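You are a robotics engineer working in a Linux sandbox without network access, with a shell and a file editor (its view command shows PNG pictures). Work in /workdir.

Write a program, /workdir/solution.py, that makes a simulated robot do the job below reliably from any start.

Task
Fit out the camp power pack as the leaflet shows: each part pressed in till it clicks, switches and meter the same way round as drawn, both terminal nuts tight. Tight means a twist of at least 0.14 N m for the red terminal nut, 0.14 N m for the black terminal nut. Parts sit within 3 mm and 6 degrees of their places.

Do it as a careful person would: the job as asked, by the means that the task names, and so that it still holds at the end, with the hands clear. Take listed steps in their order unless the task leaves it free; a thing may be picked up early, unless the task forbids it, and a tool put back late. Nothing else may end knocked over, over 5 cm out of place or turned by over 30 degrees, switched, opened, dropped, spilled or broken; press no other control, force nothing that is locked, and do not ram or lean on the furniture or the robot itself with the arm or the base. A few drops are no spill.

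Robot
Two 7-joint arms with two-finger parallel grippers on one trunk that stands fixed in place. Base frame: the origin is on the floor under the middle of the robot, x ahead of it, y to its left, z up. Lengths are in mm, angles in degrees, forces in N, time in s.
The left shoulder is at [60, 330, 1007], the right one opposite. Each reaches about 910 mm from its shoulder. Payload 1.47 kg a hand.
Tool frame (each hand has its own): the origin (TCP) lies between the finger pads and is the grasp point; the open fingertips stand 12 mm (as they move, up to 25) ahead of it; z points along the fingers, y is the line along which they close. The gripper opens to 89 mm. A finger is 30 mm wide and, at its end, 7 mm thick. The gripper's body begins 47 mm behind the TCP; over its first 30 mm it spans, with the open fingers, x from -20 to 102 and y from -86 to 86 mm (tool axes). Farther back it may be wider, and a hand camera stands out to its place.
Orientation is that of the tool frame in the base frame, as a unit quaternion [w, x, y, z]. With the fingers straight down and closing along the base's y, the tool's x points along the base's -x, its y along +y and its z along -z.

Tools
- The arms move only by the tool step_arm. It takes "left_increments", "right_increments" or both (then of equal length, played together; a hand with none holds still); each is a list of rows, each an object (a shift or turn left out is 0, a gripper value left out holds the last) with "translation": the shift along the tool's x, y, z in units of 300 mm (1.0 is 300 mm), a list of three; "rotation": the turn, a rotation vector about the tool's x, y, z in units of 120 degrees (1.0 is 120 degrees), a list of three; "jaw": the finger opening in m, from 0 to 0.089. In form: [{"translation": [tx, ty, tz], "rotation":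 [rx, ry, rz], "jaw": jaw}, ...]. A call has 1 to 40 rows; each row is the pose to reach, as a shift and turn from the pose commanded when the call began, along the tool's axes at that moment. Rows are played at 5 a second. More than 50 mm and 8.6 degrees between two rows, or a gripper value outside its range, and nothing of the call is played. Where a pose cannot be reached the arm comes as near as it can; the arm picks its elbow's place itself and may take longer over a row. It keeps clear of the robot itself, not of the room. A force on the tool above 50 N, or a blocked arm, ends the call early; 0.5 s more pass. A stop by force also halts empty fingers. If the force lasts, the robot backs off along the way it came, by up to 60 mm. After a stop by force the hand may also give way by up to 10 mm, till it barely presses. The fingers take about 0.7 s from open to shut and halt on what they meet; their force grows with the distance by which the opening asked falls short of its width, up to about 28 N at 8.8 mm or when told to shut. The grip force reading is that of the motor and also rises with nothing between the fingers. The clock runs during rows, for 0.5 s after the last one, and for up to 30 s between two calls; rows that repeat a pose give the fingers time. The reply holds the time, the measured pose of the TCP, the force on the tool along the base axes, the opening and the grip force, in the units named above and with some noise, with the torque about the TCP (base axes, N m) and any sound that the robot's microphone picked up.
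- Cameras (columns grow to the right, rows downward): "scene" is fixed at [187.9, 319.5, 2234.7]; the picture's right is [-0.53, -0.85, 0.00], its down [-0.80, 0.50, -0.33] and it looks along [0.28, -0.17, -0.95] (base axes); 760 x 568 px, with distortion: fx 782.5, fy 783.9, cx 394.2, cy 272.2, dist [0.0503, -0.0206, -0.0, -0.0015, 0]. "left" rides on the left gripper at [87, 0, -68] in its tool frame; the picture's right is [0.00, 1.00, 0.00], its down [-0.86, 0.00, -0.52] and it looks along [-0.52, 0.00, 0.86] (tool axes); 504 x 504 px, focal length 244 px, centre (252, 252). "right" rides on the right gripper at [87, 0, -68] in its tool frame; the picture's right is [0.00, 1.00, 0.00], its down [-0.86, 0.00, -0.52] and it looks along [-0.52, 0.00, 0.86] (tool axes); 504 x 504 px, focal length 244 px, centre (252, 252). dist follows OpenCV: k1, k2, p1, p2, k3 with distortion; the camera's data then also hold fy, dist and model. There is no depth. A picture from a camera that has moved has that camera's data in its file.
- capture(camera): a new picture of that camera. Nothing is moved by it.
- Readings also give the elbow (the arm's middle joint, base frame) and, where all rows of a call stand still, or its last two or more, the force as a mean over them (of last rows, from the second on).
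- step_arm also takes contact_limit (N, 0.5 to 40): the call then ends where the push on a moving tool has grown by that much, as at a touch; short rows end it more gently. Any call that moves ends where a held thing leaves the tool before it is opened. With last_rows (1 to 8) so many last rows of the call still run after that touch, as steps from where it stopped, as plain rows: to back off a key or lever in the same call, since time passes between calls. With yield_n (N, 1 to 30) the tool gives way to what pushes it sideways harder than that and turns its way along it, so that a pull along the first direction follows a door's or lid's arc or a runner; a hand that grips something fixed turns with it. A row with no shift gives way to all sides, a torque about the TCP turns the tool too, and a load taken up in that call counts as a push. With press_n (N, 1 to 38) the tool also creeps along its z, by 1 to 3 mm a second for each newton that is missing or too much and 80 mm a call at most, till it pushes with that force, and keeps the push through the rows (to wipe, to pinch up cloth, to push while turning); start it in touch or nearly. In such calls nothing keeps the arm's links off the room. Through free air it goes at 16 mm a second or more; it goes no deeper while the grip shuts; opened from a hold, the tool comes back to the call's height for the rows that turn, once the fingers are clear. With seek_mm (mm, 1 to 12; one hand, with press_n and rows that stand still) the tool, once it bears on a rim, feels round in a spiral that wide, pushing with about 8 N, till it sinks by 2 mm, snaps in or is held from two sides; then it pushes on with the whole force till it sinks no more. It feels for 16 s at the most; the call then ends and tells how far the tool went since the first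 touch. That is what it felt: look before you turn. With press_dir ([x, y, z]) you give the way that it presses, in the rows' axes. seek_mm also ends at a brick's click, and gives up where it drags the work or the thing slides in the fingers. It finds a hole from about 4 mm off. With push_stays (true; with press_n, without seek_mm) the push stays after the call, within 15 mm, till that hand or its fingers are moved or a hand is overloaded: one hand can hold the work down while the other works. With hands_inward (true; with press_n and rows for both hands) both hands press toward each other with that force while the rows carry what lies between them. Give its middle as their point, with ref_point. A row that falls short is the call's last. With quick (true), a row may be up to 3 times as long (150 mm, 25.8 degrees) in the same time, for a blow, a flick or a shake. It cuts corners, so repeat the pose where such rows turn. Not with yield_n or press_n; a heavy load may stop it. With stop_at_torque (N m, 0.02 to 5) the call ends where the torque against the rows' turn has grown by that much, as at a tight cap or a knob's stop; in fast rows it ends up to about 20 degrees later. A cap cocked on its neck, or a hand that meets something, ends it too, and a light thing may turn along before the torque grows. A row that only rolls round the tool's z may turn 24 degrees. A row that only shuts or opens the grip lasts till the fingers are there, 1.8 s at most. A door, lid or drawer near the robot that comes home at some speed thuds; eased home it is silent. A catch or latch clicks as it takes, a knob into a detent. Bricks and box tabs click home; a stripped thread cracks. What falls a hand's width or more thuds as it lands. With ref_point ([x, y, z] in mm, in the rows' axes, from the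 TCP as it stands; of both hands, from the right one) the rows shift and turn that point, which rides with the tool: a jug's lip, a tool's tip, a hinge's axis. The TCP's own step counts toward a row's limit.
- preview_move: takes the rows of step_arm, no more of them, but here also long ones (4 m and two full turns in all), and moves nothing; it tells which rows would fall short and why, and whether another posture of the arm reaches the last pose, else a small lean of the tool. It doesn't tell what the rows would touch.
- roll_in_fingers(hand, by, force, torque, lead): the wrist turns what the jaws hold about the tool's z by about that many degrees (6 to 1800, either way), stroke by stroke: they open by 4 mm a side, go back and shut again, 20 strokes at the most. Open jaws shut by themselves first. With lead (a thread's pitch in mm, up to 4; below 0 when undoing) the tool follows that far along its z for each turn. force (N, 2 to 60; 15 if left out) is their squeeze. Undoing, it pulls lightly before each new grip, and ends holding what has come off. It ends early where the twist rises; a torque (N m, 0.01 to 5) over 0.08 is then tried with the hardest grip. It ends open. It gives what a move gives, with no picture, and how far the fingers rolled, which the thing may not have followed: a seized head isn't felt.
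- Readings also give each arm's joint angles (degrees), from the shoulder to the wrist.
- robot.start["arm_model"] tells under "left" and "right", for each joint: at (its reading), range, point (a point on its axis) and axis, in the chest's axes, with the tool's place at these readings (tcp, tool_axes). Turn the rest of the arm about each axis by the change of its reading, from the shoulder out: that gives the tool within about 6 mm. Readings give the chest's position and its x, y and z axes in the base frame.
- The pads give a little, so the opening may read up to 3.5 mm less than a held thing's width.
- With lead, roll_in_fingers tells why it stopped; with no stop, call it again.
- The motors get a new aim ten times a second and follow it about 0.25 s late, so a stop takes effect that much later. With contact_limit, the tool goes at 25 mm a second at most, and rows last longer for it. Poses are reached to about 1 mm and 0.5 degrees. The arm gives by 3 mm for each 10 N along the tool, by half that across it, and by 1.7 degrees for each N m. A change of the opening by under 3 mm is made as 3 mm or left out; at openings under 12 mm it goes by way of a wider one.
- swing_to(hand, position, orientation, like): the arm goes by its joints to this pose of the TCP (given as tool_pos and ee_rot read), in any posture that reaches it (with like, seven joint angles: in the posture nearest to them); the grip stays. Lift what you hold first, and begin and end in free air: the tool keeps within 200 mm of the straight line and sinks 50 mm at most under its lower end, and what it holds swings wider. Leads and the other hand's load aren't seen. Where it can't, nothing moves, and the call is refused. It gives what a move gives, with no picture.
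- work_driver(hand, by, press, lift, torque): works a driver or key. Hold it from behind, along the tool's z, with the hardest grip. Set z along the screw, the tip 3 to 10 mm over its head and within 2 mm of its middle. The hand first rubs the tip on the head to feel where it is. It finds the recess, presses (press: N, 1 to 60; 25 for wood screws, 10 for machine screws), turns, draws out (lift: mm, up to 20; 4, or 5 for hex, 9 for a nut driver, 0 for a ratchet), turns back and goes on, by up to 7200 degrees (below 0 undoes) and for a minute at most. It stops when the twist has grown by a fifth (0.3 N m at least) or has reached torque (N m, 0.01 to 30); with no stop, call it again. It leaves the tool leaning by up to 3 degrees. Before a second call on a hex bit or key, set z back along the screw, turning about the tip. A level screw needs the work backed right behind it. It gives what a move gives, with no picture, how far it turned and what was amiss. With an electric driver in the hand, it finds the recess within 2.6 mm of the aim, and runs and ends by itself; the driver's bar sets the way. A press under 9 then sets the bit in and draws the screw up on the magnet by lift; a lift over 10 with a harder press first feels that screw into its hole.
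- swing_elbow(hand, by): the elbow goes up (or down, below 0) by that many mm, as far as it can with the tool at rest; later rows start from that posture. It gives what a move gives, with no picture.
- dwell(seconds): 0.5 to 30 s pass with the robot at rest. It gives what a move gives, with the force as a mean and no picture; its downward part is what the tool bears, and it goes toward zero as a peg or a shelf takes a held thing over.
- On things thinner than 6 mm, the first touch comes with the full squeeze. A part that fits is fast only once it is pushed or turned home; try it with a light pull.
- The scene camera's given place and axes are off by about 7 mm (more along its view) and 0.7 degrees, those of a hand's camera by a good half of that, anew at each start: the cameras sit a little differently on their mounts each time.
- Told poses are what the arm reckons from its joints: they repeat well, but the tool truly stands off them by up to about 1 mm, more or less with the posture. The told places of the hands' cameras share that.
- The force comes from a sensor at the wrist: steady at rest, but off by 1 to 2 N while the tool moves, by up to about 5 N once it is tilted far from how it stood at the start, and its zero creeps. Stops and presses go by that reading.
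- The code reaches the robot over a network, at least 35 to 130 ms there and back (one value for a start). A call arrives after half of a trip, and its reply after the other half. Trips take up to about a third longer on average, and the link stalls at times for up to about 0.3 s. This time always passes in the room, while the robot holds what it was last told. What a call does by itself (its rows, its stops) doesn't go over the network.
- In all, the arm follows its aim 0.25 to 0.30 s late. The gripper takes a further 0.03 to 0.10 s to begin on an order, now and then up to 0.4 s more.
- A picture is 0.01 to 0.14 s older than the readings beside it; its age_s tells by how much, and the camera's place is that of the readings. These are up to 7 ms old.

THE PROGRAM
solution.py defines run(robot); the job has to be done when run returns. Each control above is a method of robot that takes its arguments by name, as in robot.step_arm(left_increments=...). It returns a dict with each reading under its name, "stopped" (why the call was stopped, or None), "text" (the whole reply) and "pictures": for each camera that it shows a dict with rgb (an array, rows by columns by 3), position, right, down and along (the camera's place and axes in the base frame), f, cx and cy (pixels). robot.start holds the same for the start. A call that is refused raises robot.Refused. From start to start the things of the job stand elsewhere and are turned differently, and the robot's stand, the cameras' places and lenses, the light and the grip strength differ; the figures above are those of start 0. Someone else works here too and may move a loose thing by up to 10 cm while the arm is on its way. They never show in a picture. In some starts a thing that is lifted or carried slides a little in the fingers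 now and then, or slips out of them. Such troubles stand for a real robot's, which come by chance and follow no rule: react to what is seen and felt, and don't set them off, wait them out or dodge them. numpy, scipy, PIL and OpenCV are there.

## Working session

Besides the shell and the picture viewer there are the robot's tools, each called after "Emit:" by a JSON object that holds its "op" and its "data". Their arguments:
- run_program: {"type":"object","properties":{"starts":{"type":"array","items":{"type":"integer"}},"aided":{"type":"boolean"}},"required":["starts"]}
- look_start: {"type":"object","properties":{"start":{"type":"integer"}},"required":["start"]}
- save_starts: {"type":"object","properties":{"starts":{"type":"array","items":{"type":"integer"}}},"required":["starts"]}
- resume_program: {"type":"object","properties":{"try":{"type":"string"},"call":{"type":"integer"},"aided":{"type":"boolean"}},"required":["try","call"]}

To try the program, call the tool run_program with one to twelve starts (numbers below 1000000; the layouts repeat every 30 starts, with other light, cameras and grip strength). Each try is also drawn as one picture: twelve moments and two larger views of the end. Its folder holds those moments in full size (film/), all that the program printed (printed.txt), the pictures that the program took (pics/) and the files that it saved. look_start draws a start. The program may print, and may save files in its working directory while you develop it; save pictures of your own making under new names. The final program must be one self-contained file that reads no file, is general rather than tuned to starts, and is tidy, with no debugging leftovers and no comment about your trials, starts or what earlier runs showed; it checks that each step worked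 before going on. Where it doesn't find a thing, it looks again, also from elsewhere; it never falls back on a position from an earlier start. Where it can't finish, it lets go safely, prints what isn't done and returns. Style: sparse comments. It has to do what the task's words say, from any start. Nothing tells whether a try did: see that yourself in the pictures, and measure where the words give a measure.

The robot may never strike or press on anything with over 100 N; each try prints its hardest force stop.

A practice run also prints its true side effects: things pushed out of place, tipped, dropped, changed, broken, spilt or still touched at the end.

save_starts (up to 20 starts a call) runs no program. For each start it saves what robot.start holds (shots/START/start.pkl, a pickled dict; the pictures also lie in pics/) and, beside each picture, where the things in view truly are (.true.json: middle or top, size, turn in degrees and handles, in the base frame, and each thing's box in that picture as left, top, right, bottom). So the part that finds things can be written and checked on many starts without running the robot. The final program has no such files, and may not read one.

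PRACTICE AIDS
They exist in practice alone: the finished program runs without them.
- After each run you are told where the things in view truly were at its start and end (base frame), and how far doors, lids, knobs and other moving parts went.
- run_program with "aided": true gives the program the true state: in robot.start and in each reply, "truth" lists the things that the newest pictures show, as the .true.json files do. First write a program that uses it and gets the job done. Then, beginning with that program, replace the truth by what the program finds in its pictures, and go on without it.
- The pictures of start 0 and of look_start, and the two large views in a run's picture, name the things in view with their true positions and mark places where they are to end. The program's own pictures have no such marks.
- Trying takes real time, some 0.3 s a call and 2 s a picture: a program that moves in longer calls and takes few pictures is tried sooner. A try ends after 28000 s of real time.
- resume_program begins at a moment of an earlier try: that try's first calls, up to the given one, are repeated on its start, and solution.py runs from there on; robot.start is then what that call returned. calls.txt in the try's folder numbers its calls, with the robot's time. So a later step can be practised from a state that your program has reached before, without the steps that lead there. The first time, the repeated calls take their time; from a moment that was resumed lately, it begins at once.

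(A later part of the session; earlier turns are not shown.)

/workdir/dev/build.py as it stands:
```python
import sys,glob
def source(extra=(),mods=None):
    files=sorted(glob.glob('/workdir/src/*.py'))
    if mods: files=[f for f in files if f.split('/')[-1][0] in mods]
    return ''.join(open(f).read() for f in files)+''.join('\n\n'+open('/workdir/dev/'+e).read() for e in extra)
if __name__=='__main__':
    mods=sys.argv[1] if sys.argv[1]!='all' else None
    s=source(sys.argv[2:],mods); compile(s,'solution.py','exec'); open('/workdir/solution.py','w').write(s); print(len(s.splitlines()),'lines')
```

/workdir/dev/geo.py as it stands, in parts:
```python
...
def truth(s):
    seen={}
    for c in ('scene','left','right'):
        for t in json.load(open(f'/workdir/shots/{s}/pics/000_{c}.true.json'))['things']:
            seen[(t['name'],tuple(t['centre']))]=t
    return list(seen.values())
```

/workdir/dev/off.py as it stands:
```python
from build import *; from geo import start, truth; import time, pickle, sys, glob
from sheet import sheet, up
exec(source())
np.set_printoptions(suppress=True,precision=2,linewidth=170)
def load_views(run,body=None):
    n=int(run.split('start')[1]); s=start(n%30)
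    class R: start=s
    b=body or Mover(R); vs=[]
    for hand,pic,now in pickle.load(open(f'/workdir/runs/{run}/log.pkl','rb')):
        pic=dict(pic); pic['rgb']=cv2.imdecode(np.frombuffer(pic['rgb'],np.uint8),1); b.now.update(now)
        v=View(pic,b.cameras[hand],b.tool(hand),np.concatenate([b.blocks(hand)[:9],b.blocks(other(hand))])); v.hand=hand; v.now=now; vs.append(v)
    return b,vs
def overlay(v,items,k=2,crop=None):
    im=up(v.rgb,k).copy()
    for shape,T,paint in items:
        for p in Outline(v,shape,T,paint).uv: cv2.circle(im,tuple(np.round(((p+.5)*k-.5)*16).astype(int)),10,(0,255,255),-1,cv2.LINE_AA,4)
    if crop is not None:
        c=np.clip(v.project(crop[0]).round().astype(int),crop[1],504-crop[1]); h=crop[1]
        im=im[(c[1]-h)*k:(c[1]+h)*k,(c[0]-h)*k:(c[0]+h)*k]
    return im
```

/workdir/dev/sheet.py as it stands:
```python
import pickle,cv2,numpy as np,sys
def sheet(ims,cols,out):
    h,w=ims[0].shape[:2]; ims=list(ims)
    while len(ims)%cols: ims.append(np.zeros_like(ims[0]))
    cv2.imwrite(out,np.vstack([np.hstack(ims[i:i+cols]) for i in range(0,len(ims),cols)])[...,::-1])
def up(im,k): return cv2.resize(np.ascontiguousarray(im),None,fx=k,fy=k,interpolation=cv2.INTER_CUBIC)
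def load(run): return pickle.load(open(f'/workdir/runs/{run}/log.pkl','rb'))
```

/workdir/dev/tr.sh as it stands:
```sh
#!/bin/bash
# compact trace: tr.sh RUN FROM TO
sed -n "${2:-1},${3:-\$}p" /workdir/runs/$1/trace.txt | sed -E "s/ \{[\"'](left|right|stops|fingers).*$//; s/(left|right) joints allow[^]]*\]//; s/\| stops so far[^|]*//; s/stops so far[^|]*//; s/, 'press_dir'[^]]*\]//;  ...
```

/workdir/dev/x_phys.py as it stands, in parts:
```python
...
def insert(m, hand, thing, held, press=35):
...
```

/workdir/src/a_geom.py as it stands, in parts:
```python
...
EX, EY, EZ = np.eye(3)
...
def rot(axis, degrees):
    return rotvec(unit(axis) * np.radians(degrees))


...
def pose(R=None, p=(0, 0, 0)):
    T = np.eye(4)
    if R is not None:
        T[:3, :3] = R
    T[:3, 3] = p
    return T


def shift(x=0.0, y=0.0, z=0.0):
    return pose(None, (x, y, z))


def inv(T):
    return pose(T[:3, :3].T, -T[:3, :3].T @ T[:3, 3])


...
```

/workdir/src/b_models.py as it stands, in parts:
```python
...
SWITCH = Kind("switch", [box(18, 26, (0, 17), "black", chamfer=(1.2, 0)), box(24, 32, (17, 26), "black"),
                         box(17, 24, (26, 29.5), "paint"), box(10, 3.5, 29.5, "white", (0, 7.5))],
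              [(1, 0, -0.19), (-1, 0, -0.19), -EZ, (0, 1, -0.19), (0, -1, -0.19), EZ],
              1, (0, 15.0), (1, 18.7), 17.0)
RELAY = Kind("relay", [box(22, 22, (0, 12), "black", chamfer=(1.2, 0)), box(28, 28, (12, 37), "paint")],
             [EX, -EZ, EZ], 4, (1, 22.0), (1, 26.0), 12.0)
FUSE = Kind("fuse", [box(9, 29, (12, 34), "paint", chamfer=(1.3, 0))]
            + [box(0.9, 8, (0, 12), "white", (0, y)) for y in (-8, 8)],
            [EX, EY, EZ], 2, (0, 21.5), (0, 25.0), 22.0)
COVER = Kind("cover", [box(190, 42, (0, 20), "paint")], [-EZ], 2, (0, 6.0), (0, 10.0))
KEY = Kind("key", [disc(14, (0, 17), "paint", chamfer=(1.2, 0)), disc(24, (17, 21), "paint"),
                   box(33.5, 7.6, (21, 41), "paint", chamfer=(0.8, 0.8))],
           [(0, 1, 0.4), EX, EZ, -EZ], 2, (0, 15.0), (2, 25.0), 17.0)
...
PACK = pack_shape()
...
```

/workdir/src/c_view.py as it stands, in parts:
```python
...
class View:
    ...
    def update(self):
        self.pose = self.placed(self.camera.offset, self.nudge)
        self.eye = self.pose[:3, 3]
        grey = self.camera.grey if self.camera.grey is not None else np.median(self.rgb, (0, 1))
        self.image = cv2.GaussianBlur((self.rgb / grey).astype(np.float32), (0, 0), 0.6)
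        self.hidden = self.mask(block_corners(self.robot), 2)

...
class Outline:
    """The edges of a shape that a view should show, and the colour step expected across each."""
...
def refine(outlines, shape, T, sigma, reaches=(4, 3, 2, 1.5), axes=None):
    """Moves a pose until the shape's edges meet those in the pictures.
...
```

```bash
cd /workdir && (dev/tr.sh 012_start1; dev/tr.sh 013_start1) | cut -c1-130
```

```text
1 [86|4]  r {contact_limit: 4} p=[344.0, -43.1, 862.2] f=[0.3, -0.2, 0.8] o=9.1/27.9 TOUCH 
2 [88|5]  r  p=[344.0, -43.0, 862.2] f=[-1.0, -2.0, 4.8] o=9.1/27.8  
F [0. 0. 5.] torque [-0.1, 0.07, -0.02] tilt [-0.11 -0.    0.  ]
3 [89|7]  r  p=[343.9, -43.2, 862.2] f=[0.0, -1.2, 5.3] o=9.1/28.1  
F [0. 0. 5.] torque [-0.01, 0.04, -0.01] tilt [ 0.   -0.11 -0.  ]
4 [90|10]  r  p=[343.9, -43.4, 862.2] f=[-1.2, -0.7, 8.9] o=9.1/27.4  
F [0. 0. 8.] torque [-0.03, 0.11, -0.01] tilt [ 0.12 -0.23 -0.  ]
5 [91|11]  r  p=[343.9, -43.3, 862.2] f=[0.8, 0.1, 7.8] o=9.1/28.4  
F [0. 0. 8.] torque [0.01, -0.05, 0.0] tilt [-0.11 -0.11 -0.  ]
6 [92|13]  r  p=[343.9, -43.3, 862.2] f=[0.8, 0.0, 7.8] o=9.1/28.0  
F [0. 0. 8.] torque [0.01, -0.05, -0.01] tilt [-0.11 -0.11 -0.  ]
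7 [94|15]  r  p=[344.0, -43.3, 862.1] f=[-0.5, -1.5, 12.2] o=9.1/28.1  
F [ 0.  0. 12.] torque [-0.06, 0.04, 0.01] tilt [-0.11 -0.11 -0.  ]
8 [95|17]  r  p=[344.0, -43.4, 862.1] f=[-0.6, 0.1, 11.4] o=9.1/28.1  
F [ 0.  0. 12.] torque [0.0, 0.05, 0.0] tilt [ 0.   -0.11 -0.  ]
9 [96|19]  r  p=[344.0, -43.6, 861.7] f=[1.6, 0.4, 14.9] o=9.1/27.9  
F [ 0.  0. 16.] torque [0.0, -0.03, 0.02] tilt [ 0.23  0.   -0.  ]
10 [97|20]  r  p=[344.3, -43.5, 861.5] f=[-0.3, -1.3, 16.8] o=9.1/28.5  
F [ 0.  0. 16.] torque [-0.05, 0.04, 0.01] tilt [-0.    0.23  0.  ]
11 [98|22]  r  p=[344.2, -43.6, 861.2] f=[-0.1, -0.9, 19.3] o=9.1/27.6  
F [ 0.  0. 20.] torque [-0.06, 0.04, 0.02] tilt [0.23 0.12 0.  ]
12 [99|24]  r  p=[344.1, -43.9, 861.2] f=[-0.4, 0.5, 19.0] o=9.1/28.3  
F [ 0.  0. 20.] torque [0.0, 0.03, 0.01] tilt [ 0.34  0.   -0.  ]
13 [100|26]  r  p=[344.0, -43.7, 860.7] f=[1.5, -1.0, 23.4] o=9.1/27.8  
F [ 0.  0. 24.] torque [-0.05, -0.02, 0.01] tilt [ 0.23  0.   -0.57]
14 [102|28]  r  p=[344.1, -43.9, 860.7] f=[-0.3, 0.2, 24.0] o=9.1/28.1  
F [ 0.  0. 24.] torque [0.02, 0.04, 0.0] tilt [ 0.23  0.12 -0.46]
15 [103|30]  r  p=[344.0, -44.0, 860.4] f=[0.0, -0.8, 26.9] o=9.1/27.3  
F [ 0.  0. 28.] torque [-0.02, 0.04, 0.0] tilt [ 0.34  0.   -0.46]
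16 [104|32]  r  p=[343.9, -44.3, 856.3] f=[2.1, 2.6, 21.1] o=8.7/27.8  heard: snap
F [ 0.  0. 28.] torque [0.13, -0.1, -0.03] tilt [ 0.11  0.12 -0.34]
17 [105|34]  r  p=[343.8, -44.2, 856.3] f=[3.0, 2.2, 1.0] o=8.7/28.0  
F [0. 0. 0.] torque [0.09, -0.16, 0.0] tilt [-0.11  0.   -0.34]
19 picture #0 right
20 [107|38]  r  p=[342.9, -46.2, 854.4] f=[-0.1, 0.1, 0.0] o=20.7/0.1  
21 [108|38]  r  p=[342.0, -46.2, 884.0] f=[0.0, -0.1, -0.3] o=20.7/0.0  
23 picture #1 right
1 [201|153]  l {contact_limit: 4} p=[410.9, -161.4, 876.9] f=[0.3, 0.3, 0.0] o=27.9/27.6 TOUCH 
2 [202|156]  l  p=[410.9, -161.5, 876.7] f=[-0.2, 1.9, 4.2] o=27.9/28.2  
F [0. 0. 5.] torque [0.01, 0.03, -0.02] tilt [ 0.49  0.48 -0.18]
3 [203|158]  l  p=[410.6, -161.0, 875.7] f=[0.0, 0.2, 3.9] o=27.9/27.3  
F [0. 0. 5.] torque [-0.01, -0.03, 0.01] tilt [ 0.32  0.32 -0.17]
4 [204|161]  l  p=[410.5, -160.8, 874.7] f=[-0.5, -0.1, 6.4] o=27.9/27.4  
F [0. 0. 8.] torque [-0.03, -0.04, 0.0] tilt [ 0.08  0.24 -0.17]
5 [205|163]  l  p=[410.9, -160.6, 873.3] f=[1.3, -0.6, 5.4] o=27.9/27.7  
F [0. 0. 8.] torque [-0.05, -0.09, 0.01] tilt [ 0.16  0.   -0.  ]
6 [206|165]  l  p=[411.1, -160.6, 872.8] f=[-0.4, -0.1, 7.8] o=27.9/28.0  
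F [0. 0. 8.] torque [0.01, 0.01, 0.0] tilt [ 0.08  0.24 -0.17]
7 [208|167]  l  p=[411.1, -160.7, 872.3] f=[-0.2, -0.1, 11.2] o=27.9/27.8  
F [ 0.  0. 12.] torque [-0.05, -0.06, 0.0] tilt [ 0.4   0.24 -0.17]
8 [209|170]  l  p=[411.1, -160.7, 872.3] f=[-0.1, -0.2, 10.9] o=27.9/27.6  
F [ 0.  0. 12.] torque [-0.06, -0.06, 0.0] tilt [ 0.32  0.16 -0.17]
9 [210|172]  l  p=[410.7, -160.7, 871.7] f=[0.3, -0.4, 14.5] o=27.9/27.0  
F [ 0.  0. 16.] torque [-0.06, -0.08, 0.0] tilt [ 0.08  0.08 -0.16]
10 [211|174]  l  p=[411.0, -160.8, 871.3] f=[-0.1, 0.1, 14.9] o=27.9/27.5  
F [ 0.  0. 16.] torque [-0.07, -0.05, 0.04] tilt [0.16 0.33 0.23]
11 [212|176]  l  p=[410.9, -160.8, 870.8] f=[0.3, 0.0, 18.9] o=27.9/27.8  
F [ 0.  0. 20.] torque [-0.06, -0.08, 0.01] tilt [0.   0.17 0.24]
12 [214|179]  l  p=[411.0, -160.8, 870.7] f=[-0.9, 0.6, 19.8] o=27.9/28.1  
F [ 0.  0. 20.] torque [-0.05, -0.02, 0.02] tilt [0.08 0.25 0.15]
13 [215|181]  l  p=[411.1, -160.9, 867.5] f=[1.3, -2.3, 18.5] o=27.9/27.8  heard: snap
F [ 0.  0. 24.] torque [-0.06, -0.11, -0.06] tilt [0.33 0.33 0.07]
14 [216|184]  l  p=[411.3, -161.0, 867.5] f=[0.6, -1.4, 3.3] o=27.9/27.5  
F [0. 0. 0.] torque [-0.07, -0.14, 0.04] tilt [ 0.49  0.48 -0.1 ]
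16 picture #0 left
17 [218|188]  l  p=[410.8, -158.9, 865.4] f=[0.1, 0.0, 0.1] o=40.1/0.0  
18 [219|189]  l  p=[410.9, -158.9, 894.8] f=[-0.1, 0.0, -0.1] o=40.1/0.1  
20 picture #1 left
```

Emit:
{"op": "resume_program", "data": {"try": "runs/009_start1", "call": 114}}

```text
start 1: the program ran to its end; ended at 172 s after 26 calls; force stops 0; side effects: none; picture: runs/014_start1/film.png
truly, at the start (base frame, mm): yellow blade fuse middle [552.0, 67.0, 744.0], turned 102.0 degrees; yellow blade fuse middle [250.0, 288.0, 744.0], turned 18.0 degrees; green blade fuse middle [212.0, 303.0, 744.0], turned 151.0 degrees; orange blade fuse middle [224.0, 174.0, 744.0], turned 174.0 degrees; red blade fuse middle [391.0, 191.0, 744.0], turned -102.0 degrees; blue blade fuse middle [599.0, 209.0, 744.0], turned 25.0 degrees; blue switch module middle [595.0, 132.0, 751.0], turned 161.0 degrees; yellow switch module middle [278.0, 487.0, 751.0], turned 122.0 degrees; green switch module middle [366.0, 443.0, 751.0], turned -17.0 degrees; red switch module middle [573.0, 352.0, 751.0], turned 146.0 degrees; lighter outlet middle [283.0, -355.0, 754.0], turned 106.0 degrees; lighter outlet middle [243.0, -285.0, 754.0], turned -127.0 degrees; usb outlet middle [582.0, -478.0, 754.0], turned 68.0 degrees; volt meter middle [250.0, -26.0, 754.0], turned -122.0 degrees; grey relay middle [401.0, -317.0, 754.0], turned -4.0 degrees; grey relay middle [299.0, -527.0, 754.0], turned -116.0 degrees
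truly, at the end (base frame, mm): yellow blade fuse middle [552.0, 67.0, 744.0], turned 102.0 degrees; yellow blade fuse middle [250.0, 288.0, 744.0], turned 18.0 degrees; green blade fuse middle [212.0, 303.0, 744.0], turned 151.0 degrees; orange blade fuse middle [224.0, 174.0, 744.0], turned 174.0 degrees; red blade fuse middle [343.0, -44.0, 829.0], turned 90.0 degrees; blue blade fuse middle [599.0, 209.0, 744.0], turned 25.0 degrees; blue switch module middle [595.0, 132.0, 751.0], turned 161.0 degrees; yellow switch module middle [278.0, 487.0, 751.0], turned 122.0 degrees; green switch module middle [411.0, -10.0, 824.0], turned 90.0 degrees; red switch module middle [573.0, 352.0, 751.0], turned 146.0 degrees; lighter outlet middle [283.0, -355.0, 754.0], turned 106.0 degrees; lighter outlet middle [243.0, -285.0, 754.0], turned -127.0 degrees; usb outlet middle [473.0, -20.0, 824.0], turned 91.0 degrees; volt meter middle [250.0, -26.0, 754.0], turned -122.0 degrees; red isolator plug middle [511.0, -554.0, 751.0], turned 60.0 degrees; clear fuse cover middle [466.0, 235.0, 752.0], turned -84.0 degrees
real time 121
```

Emit:
{"op": "resume_program", "data": {"try": "runs/009_start1", "call": 212}}

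```text
start 1: the program ran to its end; ended at 285 s after 22 calls; force stops 0; side effects: none; picture: runs/015_start1/film.png
truly, at the start (base frame, mm): yellow blade fuse middle [552.0, 67.0, 744.0], turned 102.0 degrees; yellow blade fuse middle [250.0, 288.0, 744.0], turned 18.0 degrees; green blade fuse middle [212.0, 303.0, 744.0], turned 151.0 degrees; orange blade fuse middle [224.0, 174.0, 744.0], turned 174.0 degrees; red blade fuse middle [391.0, 191.0, 744.0], turned -102.0 degrees; blue blade fuse middle [599.0, 209.0, 744.0], turned 25.0 degrees; blue switch module middle [595.0, 132.0, 751.0], turned 161.0 degrees; yellow switch module middle [278.0, 487.0, 751.0], turned 122.0 degrees; green switch module middle [366.0, 443.0, 751.0], turned -17.0 degrees; red switch module middle [573.0, 352.0, 751.0], turned 146.0 degrees; lighter outlet middle [283.0, -355.0, 754.0], turned 106.0 degrees; lighter outlet middle [243.0, -285.0, 754.0], turned -127.0 degrees; usb outlet middle [582.0, -478.0, 754.0], turned 68.0 degrees; volt meter middle [250.0, -26.0, 754.0], turned -122.0 degrees; grey relay middle [401.0, -317.0, 754.0], turned -4.0 degrees; grey relay middle [299.0, -527.0, 754.0], turned -116.0 degrees
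truly, at the end (base frame, mm): yellow blade fuse middle [552.0, 67.0, 744.0], turned 102.0 degrees; yellow blade fuse middle [250.0, 288.0, 744.0], turned 18.0 degrees; green blade fuse middle [212.0, 303.0, 744.0], turned 151.0 degrees; orange blade fuse middle [224.0, 174.0, 744.0], turned 174.0 degrees; red blade fuse middle [343.0, -44.0, 829.0], turned 90.0 degrees; blue blade fuse middle [599.0, 209.0, 744.0], turned 25.0 degrees; blue switch module middle [595.0, 132.0, 751.0], turned 161.0 degrees; yellow switch module middle [278.0, 487.0, 751.0], turned 122.0 degrees; green switch module middle [408.0, -10.0, 832.0], turned 90.0 degrees; red switch module middle [573.0, 352.0, 751.0], turned 146.0 degrees; lighter outlet middle [283.0, -355.0, 754.0], turned 106.0 degrees; lighter outlet middle [243.0, -285.0, 754.0], turned -127.0 degrees; usb outlet middle [473.0, -20.0, 824.0], turned 91.0 degrees; volt meter middle [250.0, -26.0, 754.0], turned -122.0 degrees; grey relay middle [411.0, -164.0, 839.0], turned 180.0 degrees; grey relay middle [299.0, -527.0, 754.0], turned -116.0 degrees
real time 140
```

Emit:
{"op": "resume_program", "data": {"try": "runs/009_start1", "call": 242}}

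```text
start 1: the program ran to its end; ended at 314 s after 17 calls; force stops 0; side effects: none; picture: runs/016_start1/film.png
truly, at the start (base frame, mm): yellow blade fuse middle [552.0, 67.0, 744.0], turned 102.0 degrees; yellow blade fuse middle [250.0, 288.0, 744.0], turned 18.0 degrees; green blade fuse middle [212.0, 303.0, 744.0], turned 151.0 degrees; orange blade fuse middle [224.0, 174.0, 744.0], turned 174.0 degrees; red blade fuse middle [391.0, 191.0, 744.0], turned -102.0 degrees; blue blade fuse middle [599.0, 209.0, 744.0], turned 25.0 degrees; blue switch module middle [595.0, 132.0, 751.0], turned 161.0 degrees; yellow switch module middle [278.0, 487.0, 751.0], turned 122.0 degrees; green switch module middle [366.0, 443.0, 751.0], turned -17.0 degrees; red switch module middle [573.0, 352.0, 751.0], turned 146.0 degrees; lighter outlet middle [283.0, -355.0, 754.0], turned 106.0 degrees; lighter outlet middle [243.0, -285.0, 754.0], turned -127.0 degrees; usb outlet middle [582.0, -478.0, 754.0], turned 68.0 degrees; volt meter middle [250.0, -26.0, 754.0], turned -122.0 degrees; grey relay middle [401.0, -317.0, 754.0], turned -4.0 degrees; grey relay middle [299.0, -527.0, 754.0], turned -116.0 degrees
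truly, at the end (base frame, mm): yellow blade fuse middle [552.0, 67.0, 744.0], turned 102.0 degrees; yellow blade fuse middle [250.0, 288.0, 744.0], turned 18.0 degrees; green blade fuse middle [212.0, 303.0, 744.0], turned 151.0 degrees; orange blade fuse middle [224.0, 174.0, 744.0], turned 174.0 degrees; red blade fuse middle [343.0, -44.0, 829.0], turned 90.0 degrees; blue blade fuse middle [599.0, 209.0, 744.0], turned 25.0 degrees; blue switch module middle [595.0, 132.0, 751.0], turned 161.0 degrees; yellow switch module middle [278.0, 487.0, 751.0], turned 122.0 degrees; green switch module middle [408.0, -10.0, 832.0], turned 90.0 degrees; red switch module middle [573.0, 352.0, 751.0], turned 146.0 degrees; lighter outlet middle [283.0, -355.0, 754.0], turned 106.0 degrees; lighter outlet middle [243.0, -285.0, 754.0], turned -127.0 degrees; usb outlet middle [473.0, -20.0, 824.0], turned 91.0 degrees; volt meter middle [250.0, -26.0, 754.0], turned -122.0 degrees; grey relay middle [411.0, -164.0, 839.0], turned 180.0 degrees; grey relay middle [299.0, -527.0, 754.0], turned -116.0 degrees
real time 92
```

```bash
cd /workdir && (dev/tr.sh 014_start1; dev/tr.sh 015_start1; dev/tr.sh 016_start1) | cut -c1-110 | grep -v "^F "
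```

```text
1 [145|77]  r {contact_limit: 4} p=[413.2, -9.4, 870.5] f=[-0.2, -0.1, 0.0] o=23.9/27.9 TOUCH 
2 [147|80]  r  p=[411.8, -10.3, 868.0] f=[0.2, 0.5, 0.0] o=23.9/28.2  
3 [148|82]  r  p=[411.9, -10.5, 868.9] f=[0.2, 0.2, 0.0] o=23.9/27.9  
4 [149|84]  r {contact_limit: 4} p=[412.4, -10.0, 866.3] f=[0.5, 0.2, 0.1] o=23.9/28.0 TOUCH 
5 [150|86]  r  p=[412.4, -10.1, 866.4] f=[1.8, 0.6, 3.0] o=23.9/28.2  
6 [151|88]  r  p=[412.2, -9.8, 865.2] f=[0.2, -0.3, 7.2] o=23.9/28.2  
7 [153|90]  r  p=[412.2, -9.8, 865.2] f=[0.2, -0.3, 7.3] o=23.9/28.2  
8 [154|92]  r  p=[412.2, -9.8, 865.2] f=[0.3, -0.4, 7.2] o=23.9/28.8  
9 [155|94]  r  p=[411.9, -9.9, 861.3] f=[2.4, 2.2, 3.5] o=23.9/27.7  
10 [156|95]  r  p=[412.0, -9.9, 861.1] f=[0.5, 2.1, 1.7] o=23.9/28.0  
11 [157|97]  r {contact_limit: 4} p=[412.0, -10.0, 860.1] f=[1.3, 2.1, -0.2] o=23.9/27.4 TOUCH 
12 [158|99]  r  p=[412.0, -9.9, 860.0] f=[0.7, 2.1, 9.1] o=23.9/27.5  
13 [160|101]  r  p=[412.1, -9.8, 859.2] f=[0.7, 0.7, 13.0] o=23.9/27.8  
14 [161|103]  r  p=[412.1, -9.7, 859.1] f=[-0.6, -0.1, 16.4] o=23.9/27.8  
15 [162|105]  r  p=[412.3, -9.6, 858.1] f=[0.6, -0.3, 17.8] o=23.9/27.5  
16 [163|106]  r  p=[412.1, -9.7, 858.1] f=[1.8, 0.8, 18.3] o=23.9/28.1  
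17 [164|108]  r  p=[412.3, -9.5, 858.0] f=[0.0, 0.6, 23.3] o=23.9/27.5  
18 [165|110]  r  p=[412.3, -9.4, 858.0] f=[-0.2, -1.1, 24.1] o=23.9/28.1  
19 [167|112]  r  p=[411.8, -9.7, 854.4] f=[1.9, 1.1, 22.1] o=23.9/27.7  heard: snap
20 [168|114]  r  p=[411.8, -9.6, 854.4] f=[-0.4, 0.7, 2.6] o=23.9/28.0  
22 picture #0 right
23 [170|119]  r  p=[411.7, -10.0, 853.6] f=[0.0, 0.0, -0.2] o=35.9/0.0  
24 [171|119]  r  p=[411.8, -9.9, 883.5] f=[-0.1, 0.0, -0.2] o=35.9/0.0  
26 picture #1 right
1 [263|93]  l {contact_limit: 4} p=[342.2, -164.2, 872.7] f=[-0.2, 0.4, 0.3] o=8.0/27.8 TOUCH 
2 [264|96]  l  p=[342.1, -163.5, 871.9] f=[0.7, 0.8, 3.8] o=8.0/28.2  
3 [265|99]  l  p=[342.4, -162.4, 868.9] f=[0.6, -0.6, 0.1] o=8.0/28.0  
4 [266|101]  l  p=[342.4, -162.5, 869.0] f=[0.2, -0.5, 0.0] o=8.0/28.0  
5 [268|105]  l {contact_limit: 4} p=[342.8, -163.1, 857.7] f=[-0.2, -0.2, 0.7] o=8.0/28.6 TOUCH 
6 [269|107]  l  p=[342.9, -163.3, 857.4] f=[-0.3, 0.2, 7.2] o=8.0/27.7  
7 [270|110]  l  p=[342.8, -163.1, 857.5] f=[-0.1, -0.5, 6.7] o=8.0/27.6  
8 [272|112]  l  p=[342.8, -163.0, 857.4] f=[-0.2, -0.2, 8.1] o=8.0/27.9  
9 [273|115]  l  p=[343.0, -162.9, 857.3] f=[-0.5, -0.4, 10.8] o=8.0/28.5  
10 [274|118]  l  p=[343.3, -162.9, 857.3] f=[-0.9, 0.3, 12.4] o=8.0/28.1  
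11 [275|120]  l  p=[343.2, -163.0, 857.2] f=[-0.4, -0.4, 14.7] o=8.0/27.5  
12 [276|122]  l  p=[343.3, -163.0, 857.2] f=[-0.7, 0.3, 16.2] o=8.0/28.1  
13 [278|125]  l  p=[343.0, -163.1, 857.5] f=[-0.4, 0.5, 19.9] o=8.0/27.9  
14 [279|127]  l  p=[342.9, -163.2, 857.5] f=[-0.4, 0.4, 19.8] o=8.0/28.3  
15 [280|130]  l  p=[343.1, -163.7, 856.4] f=[0.7, -1.8, 21.8] o=8.0/27.6  heard: snap
16 [281|133]  l  p=[343.1, -163.7, 856.4] f=[0.0, -1.4, 3.1] o=8.0/27.5  
18 picture #0 left
19 [283|137]  l  p=[342.7, -162.1, 854.9] f=[-0.1, 0.1, 0.1] o=19.9/0.0  
20 [284|138]  l  p=[342.6, -161.6, 884.3] f=[-0.2, 0.1, -0.2] o=19.9/0.1  
22 picture #1 left
1 [298|56]  l  p=[342.3, 3.3, 868.4] f=[-0.3, 0.2, -0.2] o=43.1/27.6  
2 [299|59]  l {contact_limit: 4} p=[342.7, 3.6, 864.1] f=[0.1, 0.2, -0.2] o=43.1/28.2 TOUCH 
3 [300|62]  l  p=[342.4, 4.0, 863.0] f=[1.4, -0.2, 1.2] o=43.1/27.3  
4 [301|65]  l  p=[342.4, 4.0, 863.0] f=[0.3, 0.2, 0.6] o=43.1/27.2  
5 [302|68]  l {contact_limit: 4} p=[343.4, 3.5, 862.5] f=[-0.2, -0.1, 0.8] o=42.8/28.0 TOUCH 
6 [304|70]  l  p=[342.4, 5.0, 861.1] f=[0.6, 0.4, 2.3] o=42.8/28.0  
7 [305|72]  l  p=[342.8, 4.9, 860.3] f=[0.4, 0.2, 5.7] o=42.8/27.8  
8 [306|75]  l  p=[342.8, 4.9, 860.2] f=[0.1, 0.5, 7.6] o=42.8/28.3  
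9 [307|78]  l  p=[342.8, 4.9, 860.2] f=[0.3, 0.3, 7.5] o=42.8/28.5  
10 [308|81]  l  p=[343.1, 4.6, 859.3] f=[-1.2, 0.2, 11.9] o=42.8/27.8  heard: snap
11 [310|85]  l  p=[343.1, 4.6, 859.3] f=[1.2, -3.3, -3.1] o=42.8/27.8  
13 picture #0 left
14 [312|89]  l  p=[343.2, 5.0, 860.3] f=[-0.3, 0.2, 0.1] o=55.3/0.0  
15 [313|90]  l  p=[343.3, 5.3, 889.9] f=[-0.2, 0.3, -0.1] o=55.3/0.0  
17 picture #1 left
```

```bash
cd /workdir/dev && cat > /tmp/c.py <<'EOF'
import sys; sys.path.insert(0,'/workdir/dev')
from off import *
ims=[]
for run,kind,col,uv in (('012_start1',FUSE,'red',(-6,-62)),('013_start1',RELAY,'grey',(115,6)),('014_start1',SWITCH,'green',(-40,6)),('015_start1',KEY,'red',(115,-62)),('016_start1',COVER,'clear',(-52.5,-62))):
    b,vs=load_views(run)
    b.cameras["left"].offset = np.array([-3.3138, -.051, 6.4029, .0052, .0027, -.0066])
    b.cameras["right"].offset = np.array([-.8258, -3.7159, 4.7645, -.0021, -.0032, -.0009])
    for c in b.cameras.values(): c.grey=np.array([144,143,142.])
    for v in vs: v.update()
    pack=pose(rot(EZ,-89.94),(404.6,-50,825))
    v=vs[1]
    pack=refine(lambda T:[Outline(v,PACK,T)],PACK,pack,(2,2,.5,.05,.05,.3))
    T0=pack@shift(*uv,-kind.sink+(4 if kind is FUSE else 0))@pose(rot(EZ,180*(kind is SWITCH)))
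    T=refine(lambda T:[Outline(v,kind.shape,T,col,ground='face')],kind.shape,T0,(.2,.2,4,.1,.1,.1),(6,4,3,2,1.5))
    print(kind.name,(inv(pack)@T)[:3,3],pack[:3,3])
    ims.append(overlay(v,[(kind.shape,T,col)],2 if kind is COVER else 4,(T[:3,3]+(0,0,20),126 if kind is COVER else 63))[::-1,::-1])
    ims.append(overlay(v,[],2 if kind is COVER else 4,(T[:3,3]+(0,0,20),126 if kind is COVER else 63))[::-1,::-1])
sheet(ims,4,'/tmp/a.png')
EOF
python /tmp/c.py
```

```text
fuse [ -5.96 -61.99 -18.29] [405.08 -49.77 825.57]
relay [114.97   5.95 -11.38] [404.33 -49.47 825.34]
switch [-40.01   5.96 -15.56] [405.58 -50.11 825.39]
key [114.98 -61.96 -17.02] [404.32 -49.85 825.21]
cover [-52.64 -62.01   4.76] [404.37 -49.86 825.35]
```

View /tmp/a.png

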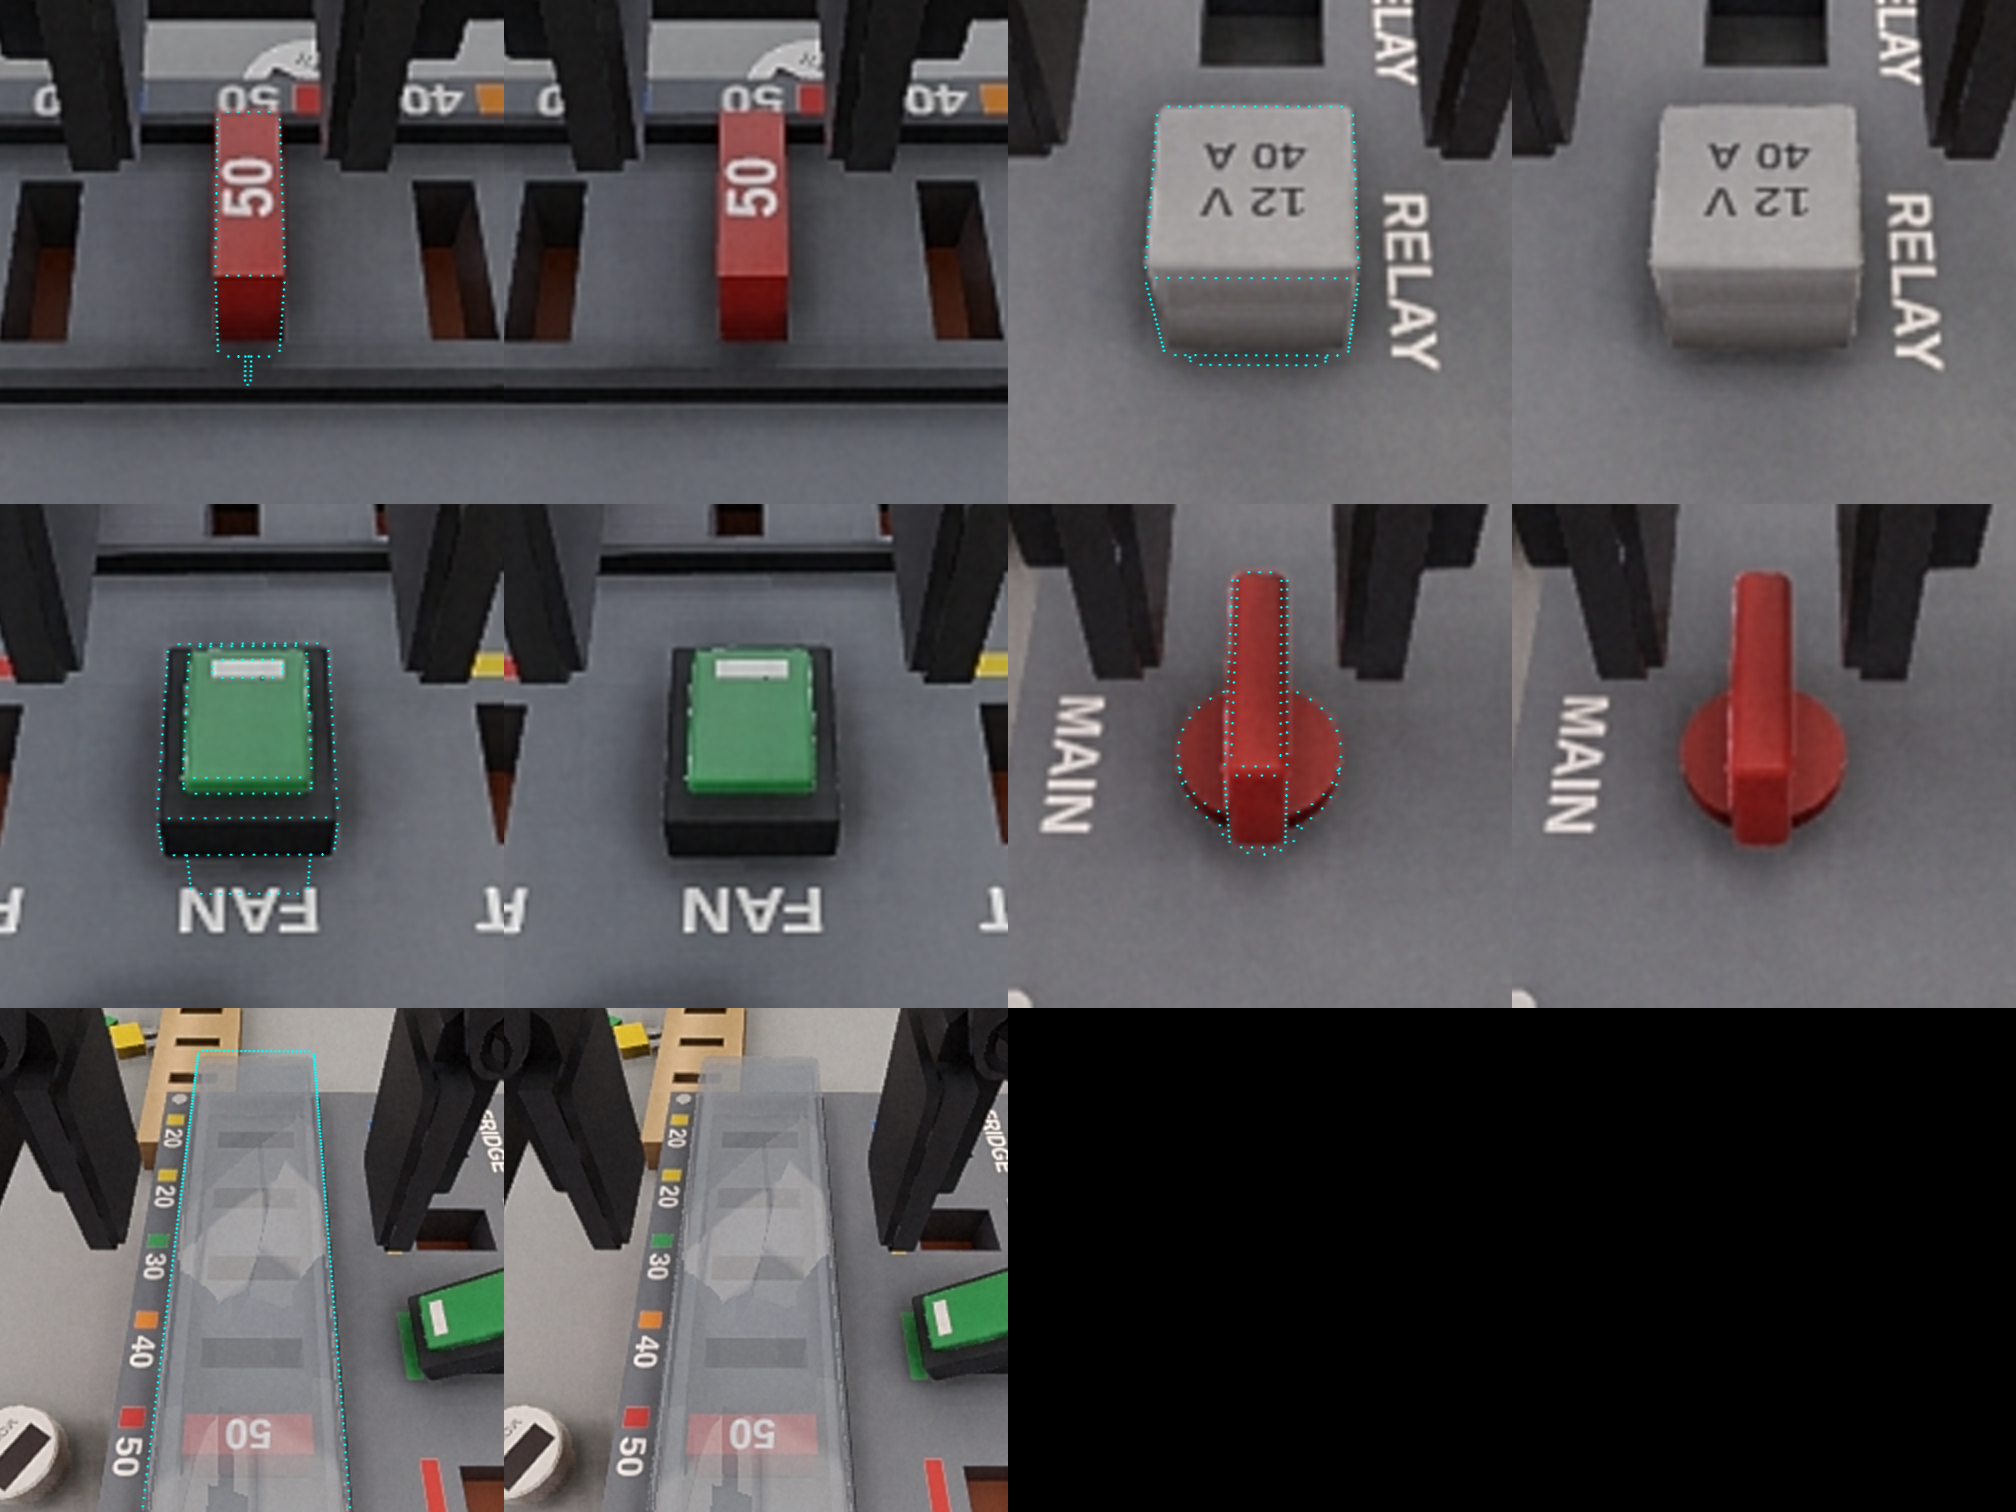

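```bash
cd /workdir/dev && cat geo.py && python - <<'EOF'
from geo import *
import json
for n in (1,13,15,23):
    t=truth(n)
    print(n,[(k,v) for k,v in (t.items() if isinstance(t,dict) else enumerate(t)) if 'nut' in str(k)+str(v) or 'pack' in str(k)+str(v)])
EOF
```

```text
import numpy as np, cv2, pickle, json
def ray(cam,uv):
    uv=np.atleast_2d(np.asarray(uv,float))
    K=np.array([[cam['f'],0,cam['cx']],[0,cam.get('fy',cam['f']),cam['cy']],[0,0,1.]])
    d=np.asarray(cam.get('dist',np.zeros(5)),float)
    n=cv2.undistortPoints(uv.reshape(-1,1,2),K,d).reshape(-1,2)
    return n[:,:1]*np.array(cam['right'])+n[:,1:]*np.array(cam['down'])+np.array(cam['along'])
def onz(cam,uv,z):
    r=ray(cam,uv); p=np.array(cam['position'])
    return p+r*((z-p[2])/r[:,2])[:,None]
def start(s): return pickle.load(open(f'/workdir/shots/{s}/start.pkl','rb'))
def truth(s):
    seen={}
    for c in ('scene','left','right'):
        for t in json.load(open(f'/workdir/shots/{s}/pics/000_{c}.true.json'))['things']:
            seen[(t['name'],tuple(t['centre']))]=t
    return list(seen.values())
1 []
13 []
15 []
23 []
```

```bash
cd /workdir/dev && cat > /tmp/c.py <<'EOF'
import sys; sys.path.insert(0,'/workdir/dev')
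from off import *
b,vs=load_views('008_start1')
ims=[]
for i in (4,5,6,7,8,13,14,16):
    im=vs[i].rgb.copy(); ims.append(im)
sheet(ims,4,'/tmp/a.png')
for t in truth(1): print(t['name'],t['centre'],t.get('size'))
EOF
python /tmp/c.py
```

```text
yellow blade fuse [552.0, 67.0, 744.0] [9.0, 29.0, 34.0]
yellow blade fuse [250.0, 288.0, 744.0] [9.0, 29.0, 34.0]
green blade fuse [212.0, 303.0, 744.0] [9.0, 29.0, 34.0]
orange blade fuse [224.0, 174.0, 744.0] [9.0, 29.0, 34.0]
red blade fuse [391.0, 191.0, 744.0] [9.0, 29.0, 34.0]
blue blade fuse [599.0, 209.0, 744.0] [9.0, 29.0, 34.0]
blue switch module [595.0, 132.0, 751.0] [24.0, 32.0, 30.0]
yellow switch module [278.0, 487.0, 751.0] [24.0, 32.0, 30.0]
green switch module [366.0, 443.0, 751.0] [24.0, 32.0, 30.0]
red switch module [573.0, 352.0, 751.0] [24.0, 32.0, 30.0]
lighter outlet [283.0, -355.0, 754.0] [36.0, 36.0, 29.0]
lighter outlet [243.0, -285.0, 754.0] [36.0, 36.0, 29.0]
usb outlet [582.0, -478.0, 754.0] [36.0, 36.0, 29.0]
volt meter [250.0, -26.0, 754.0] [36.0, 36.0, 29.0]
grey relay [401.0, -317.0, 754.0] [28.0, 28.0, 37.0]
grey relay [299.0, -527.0, 754.0] [28.0, 28.0, 37.0]
```

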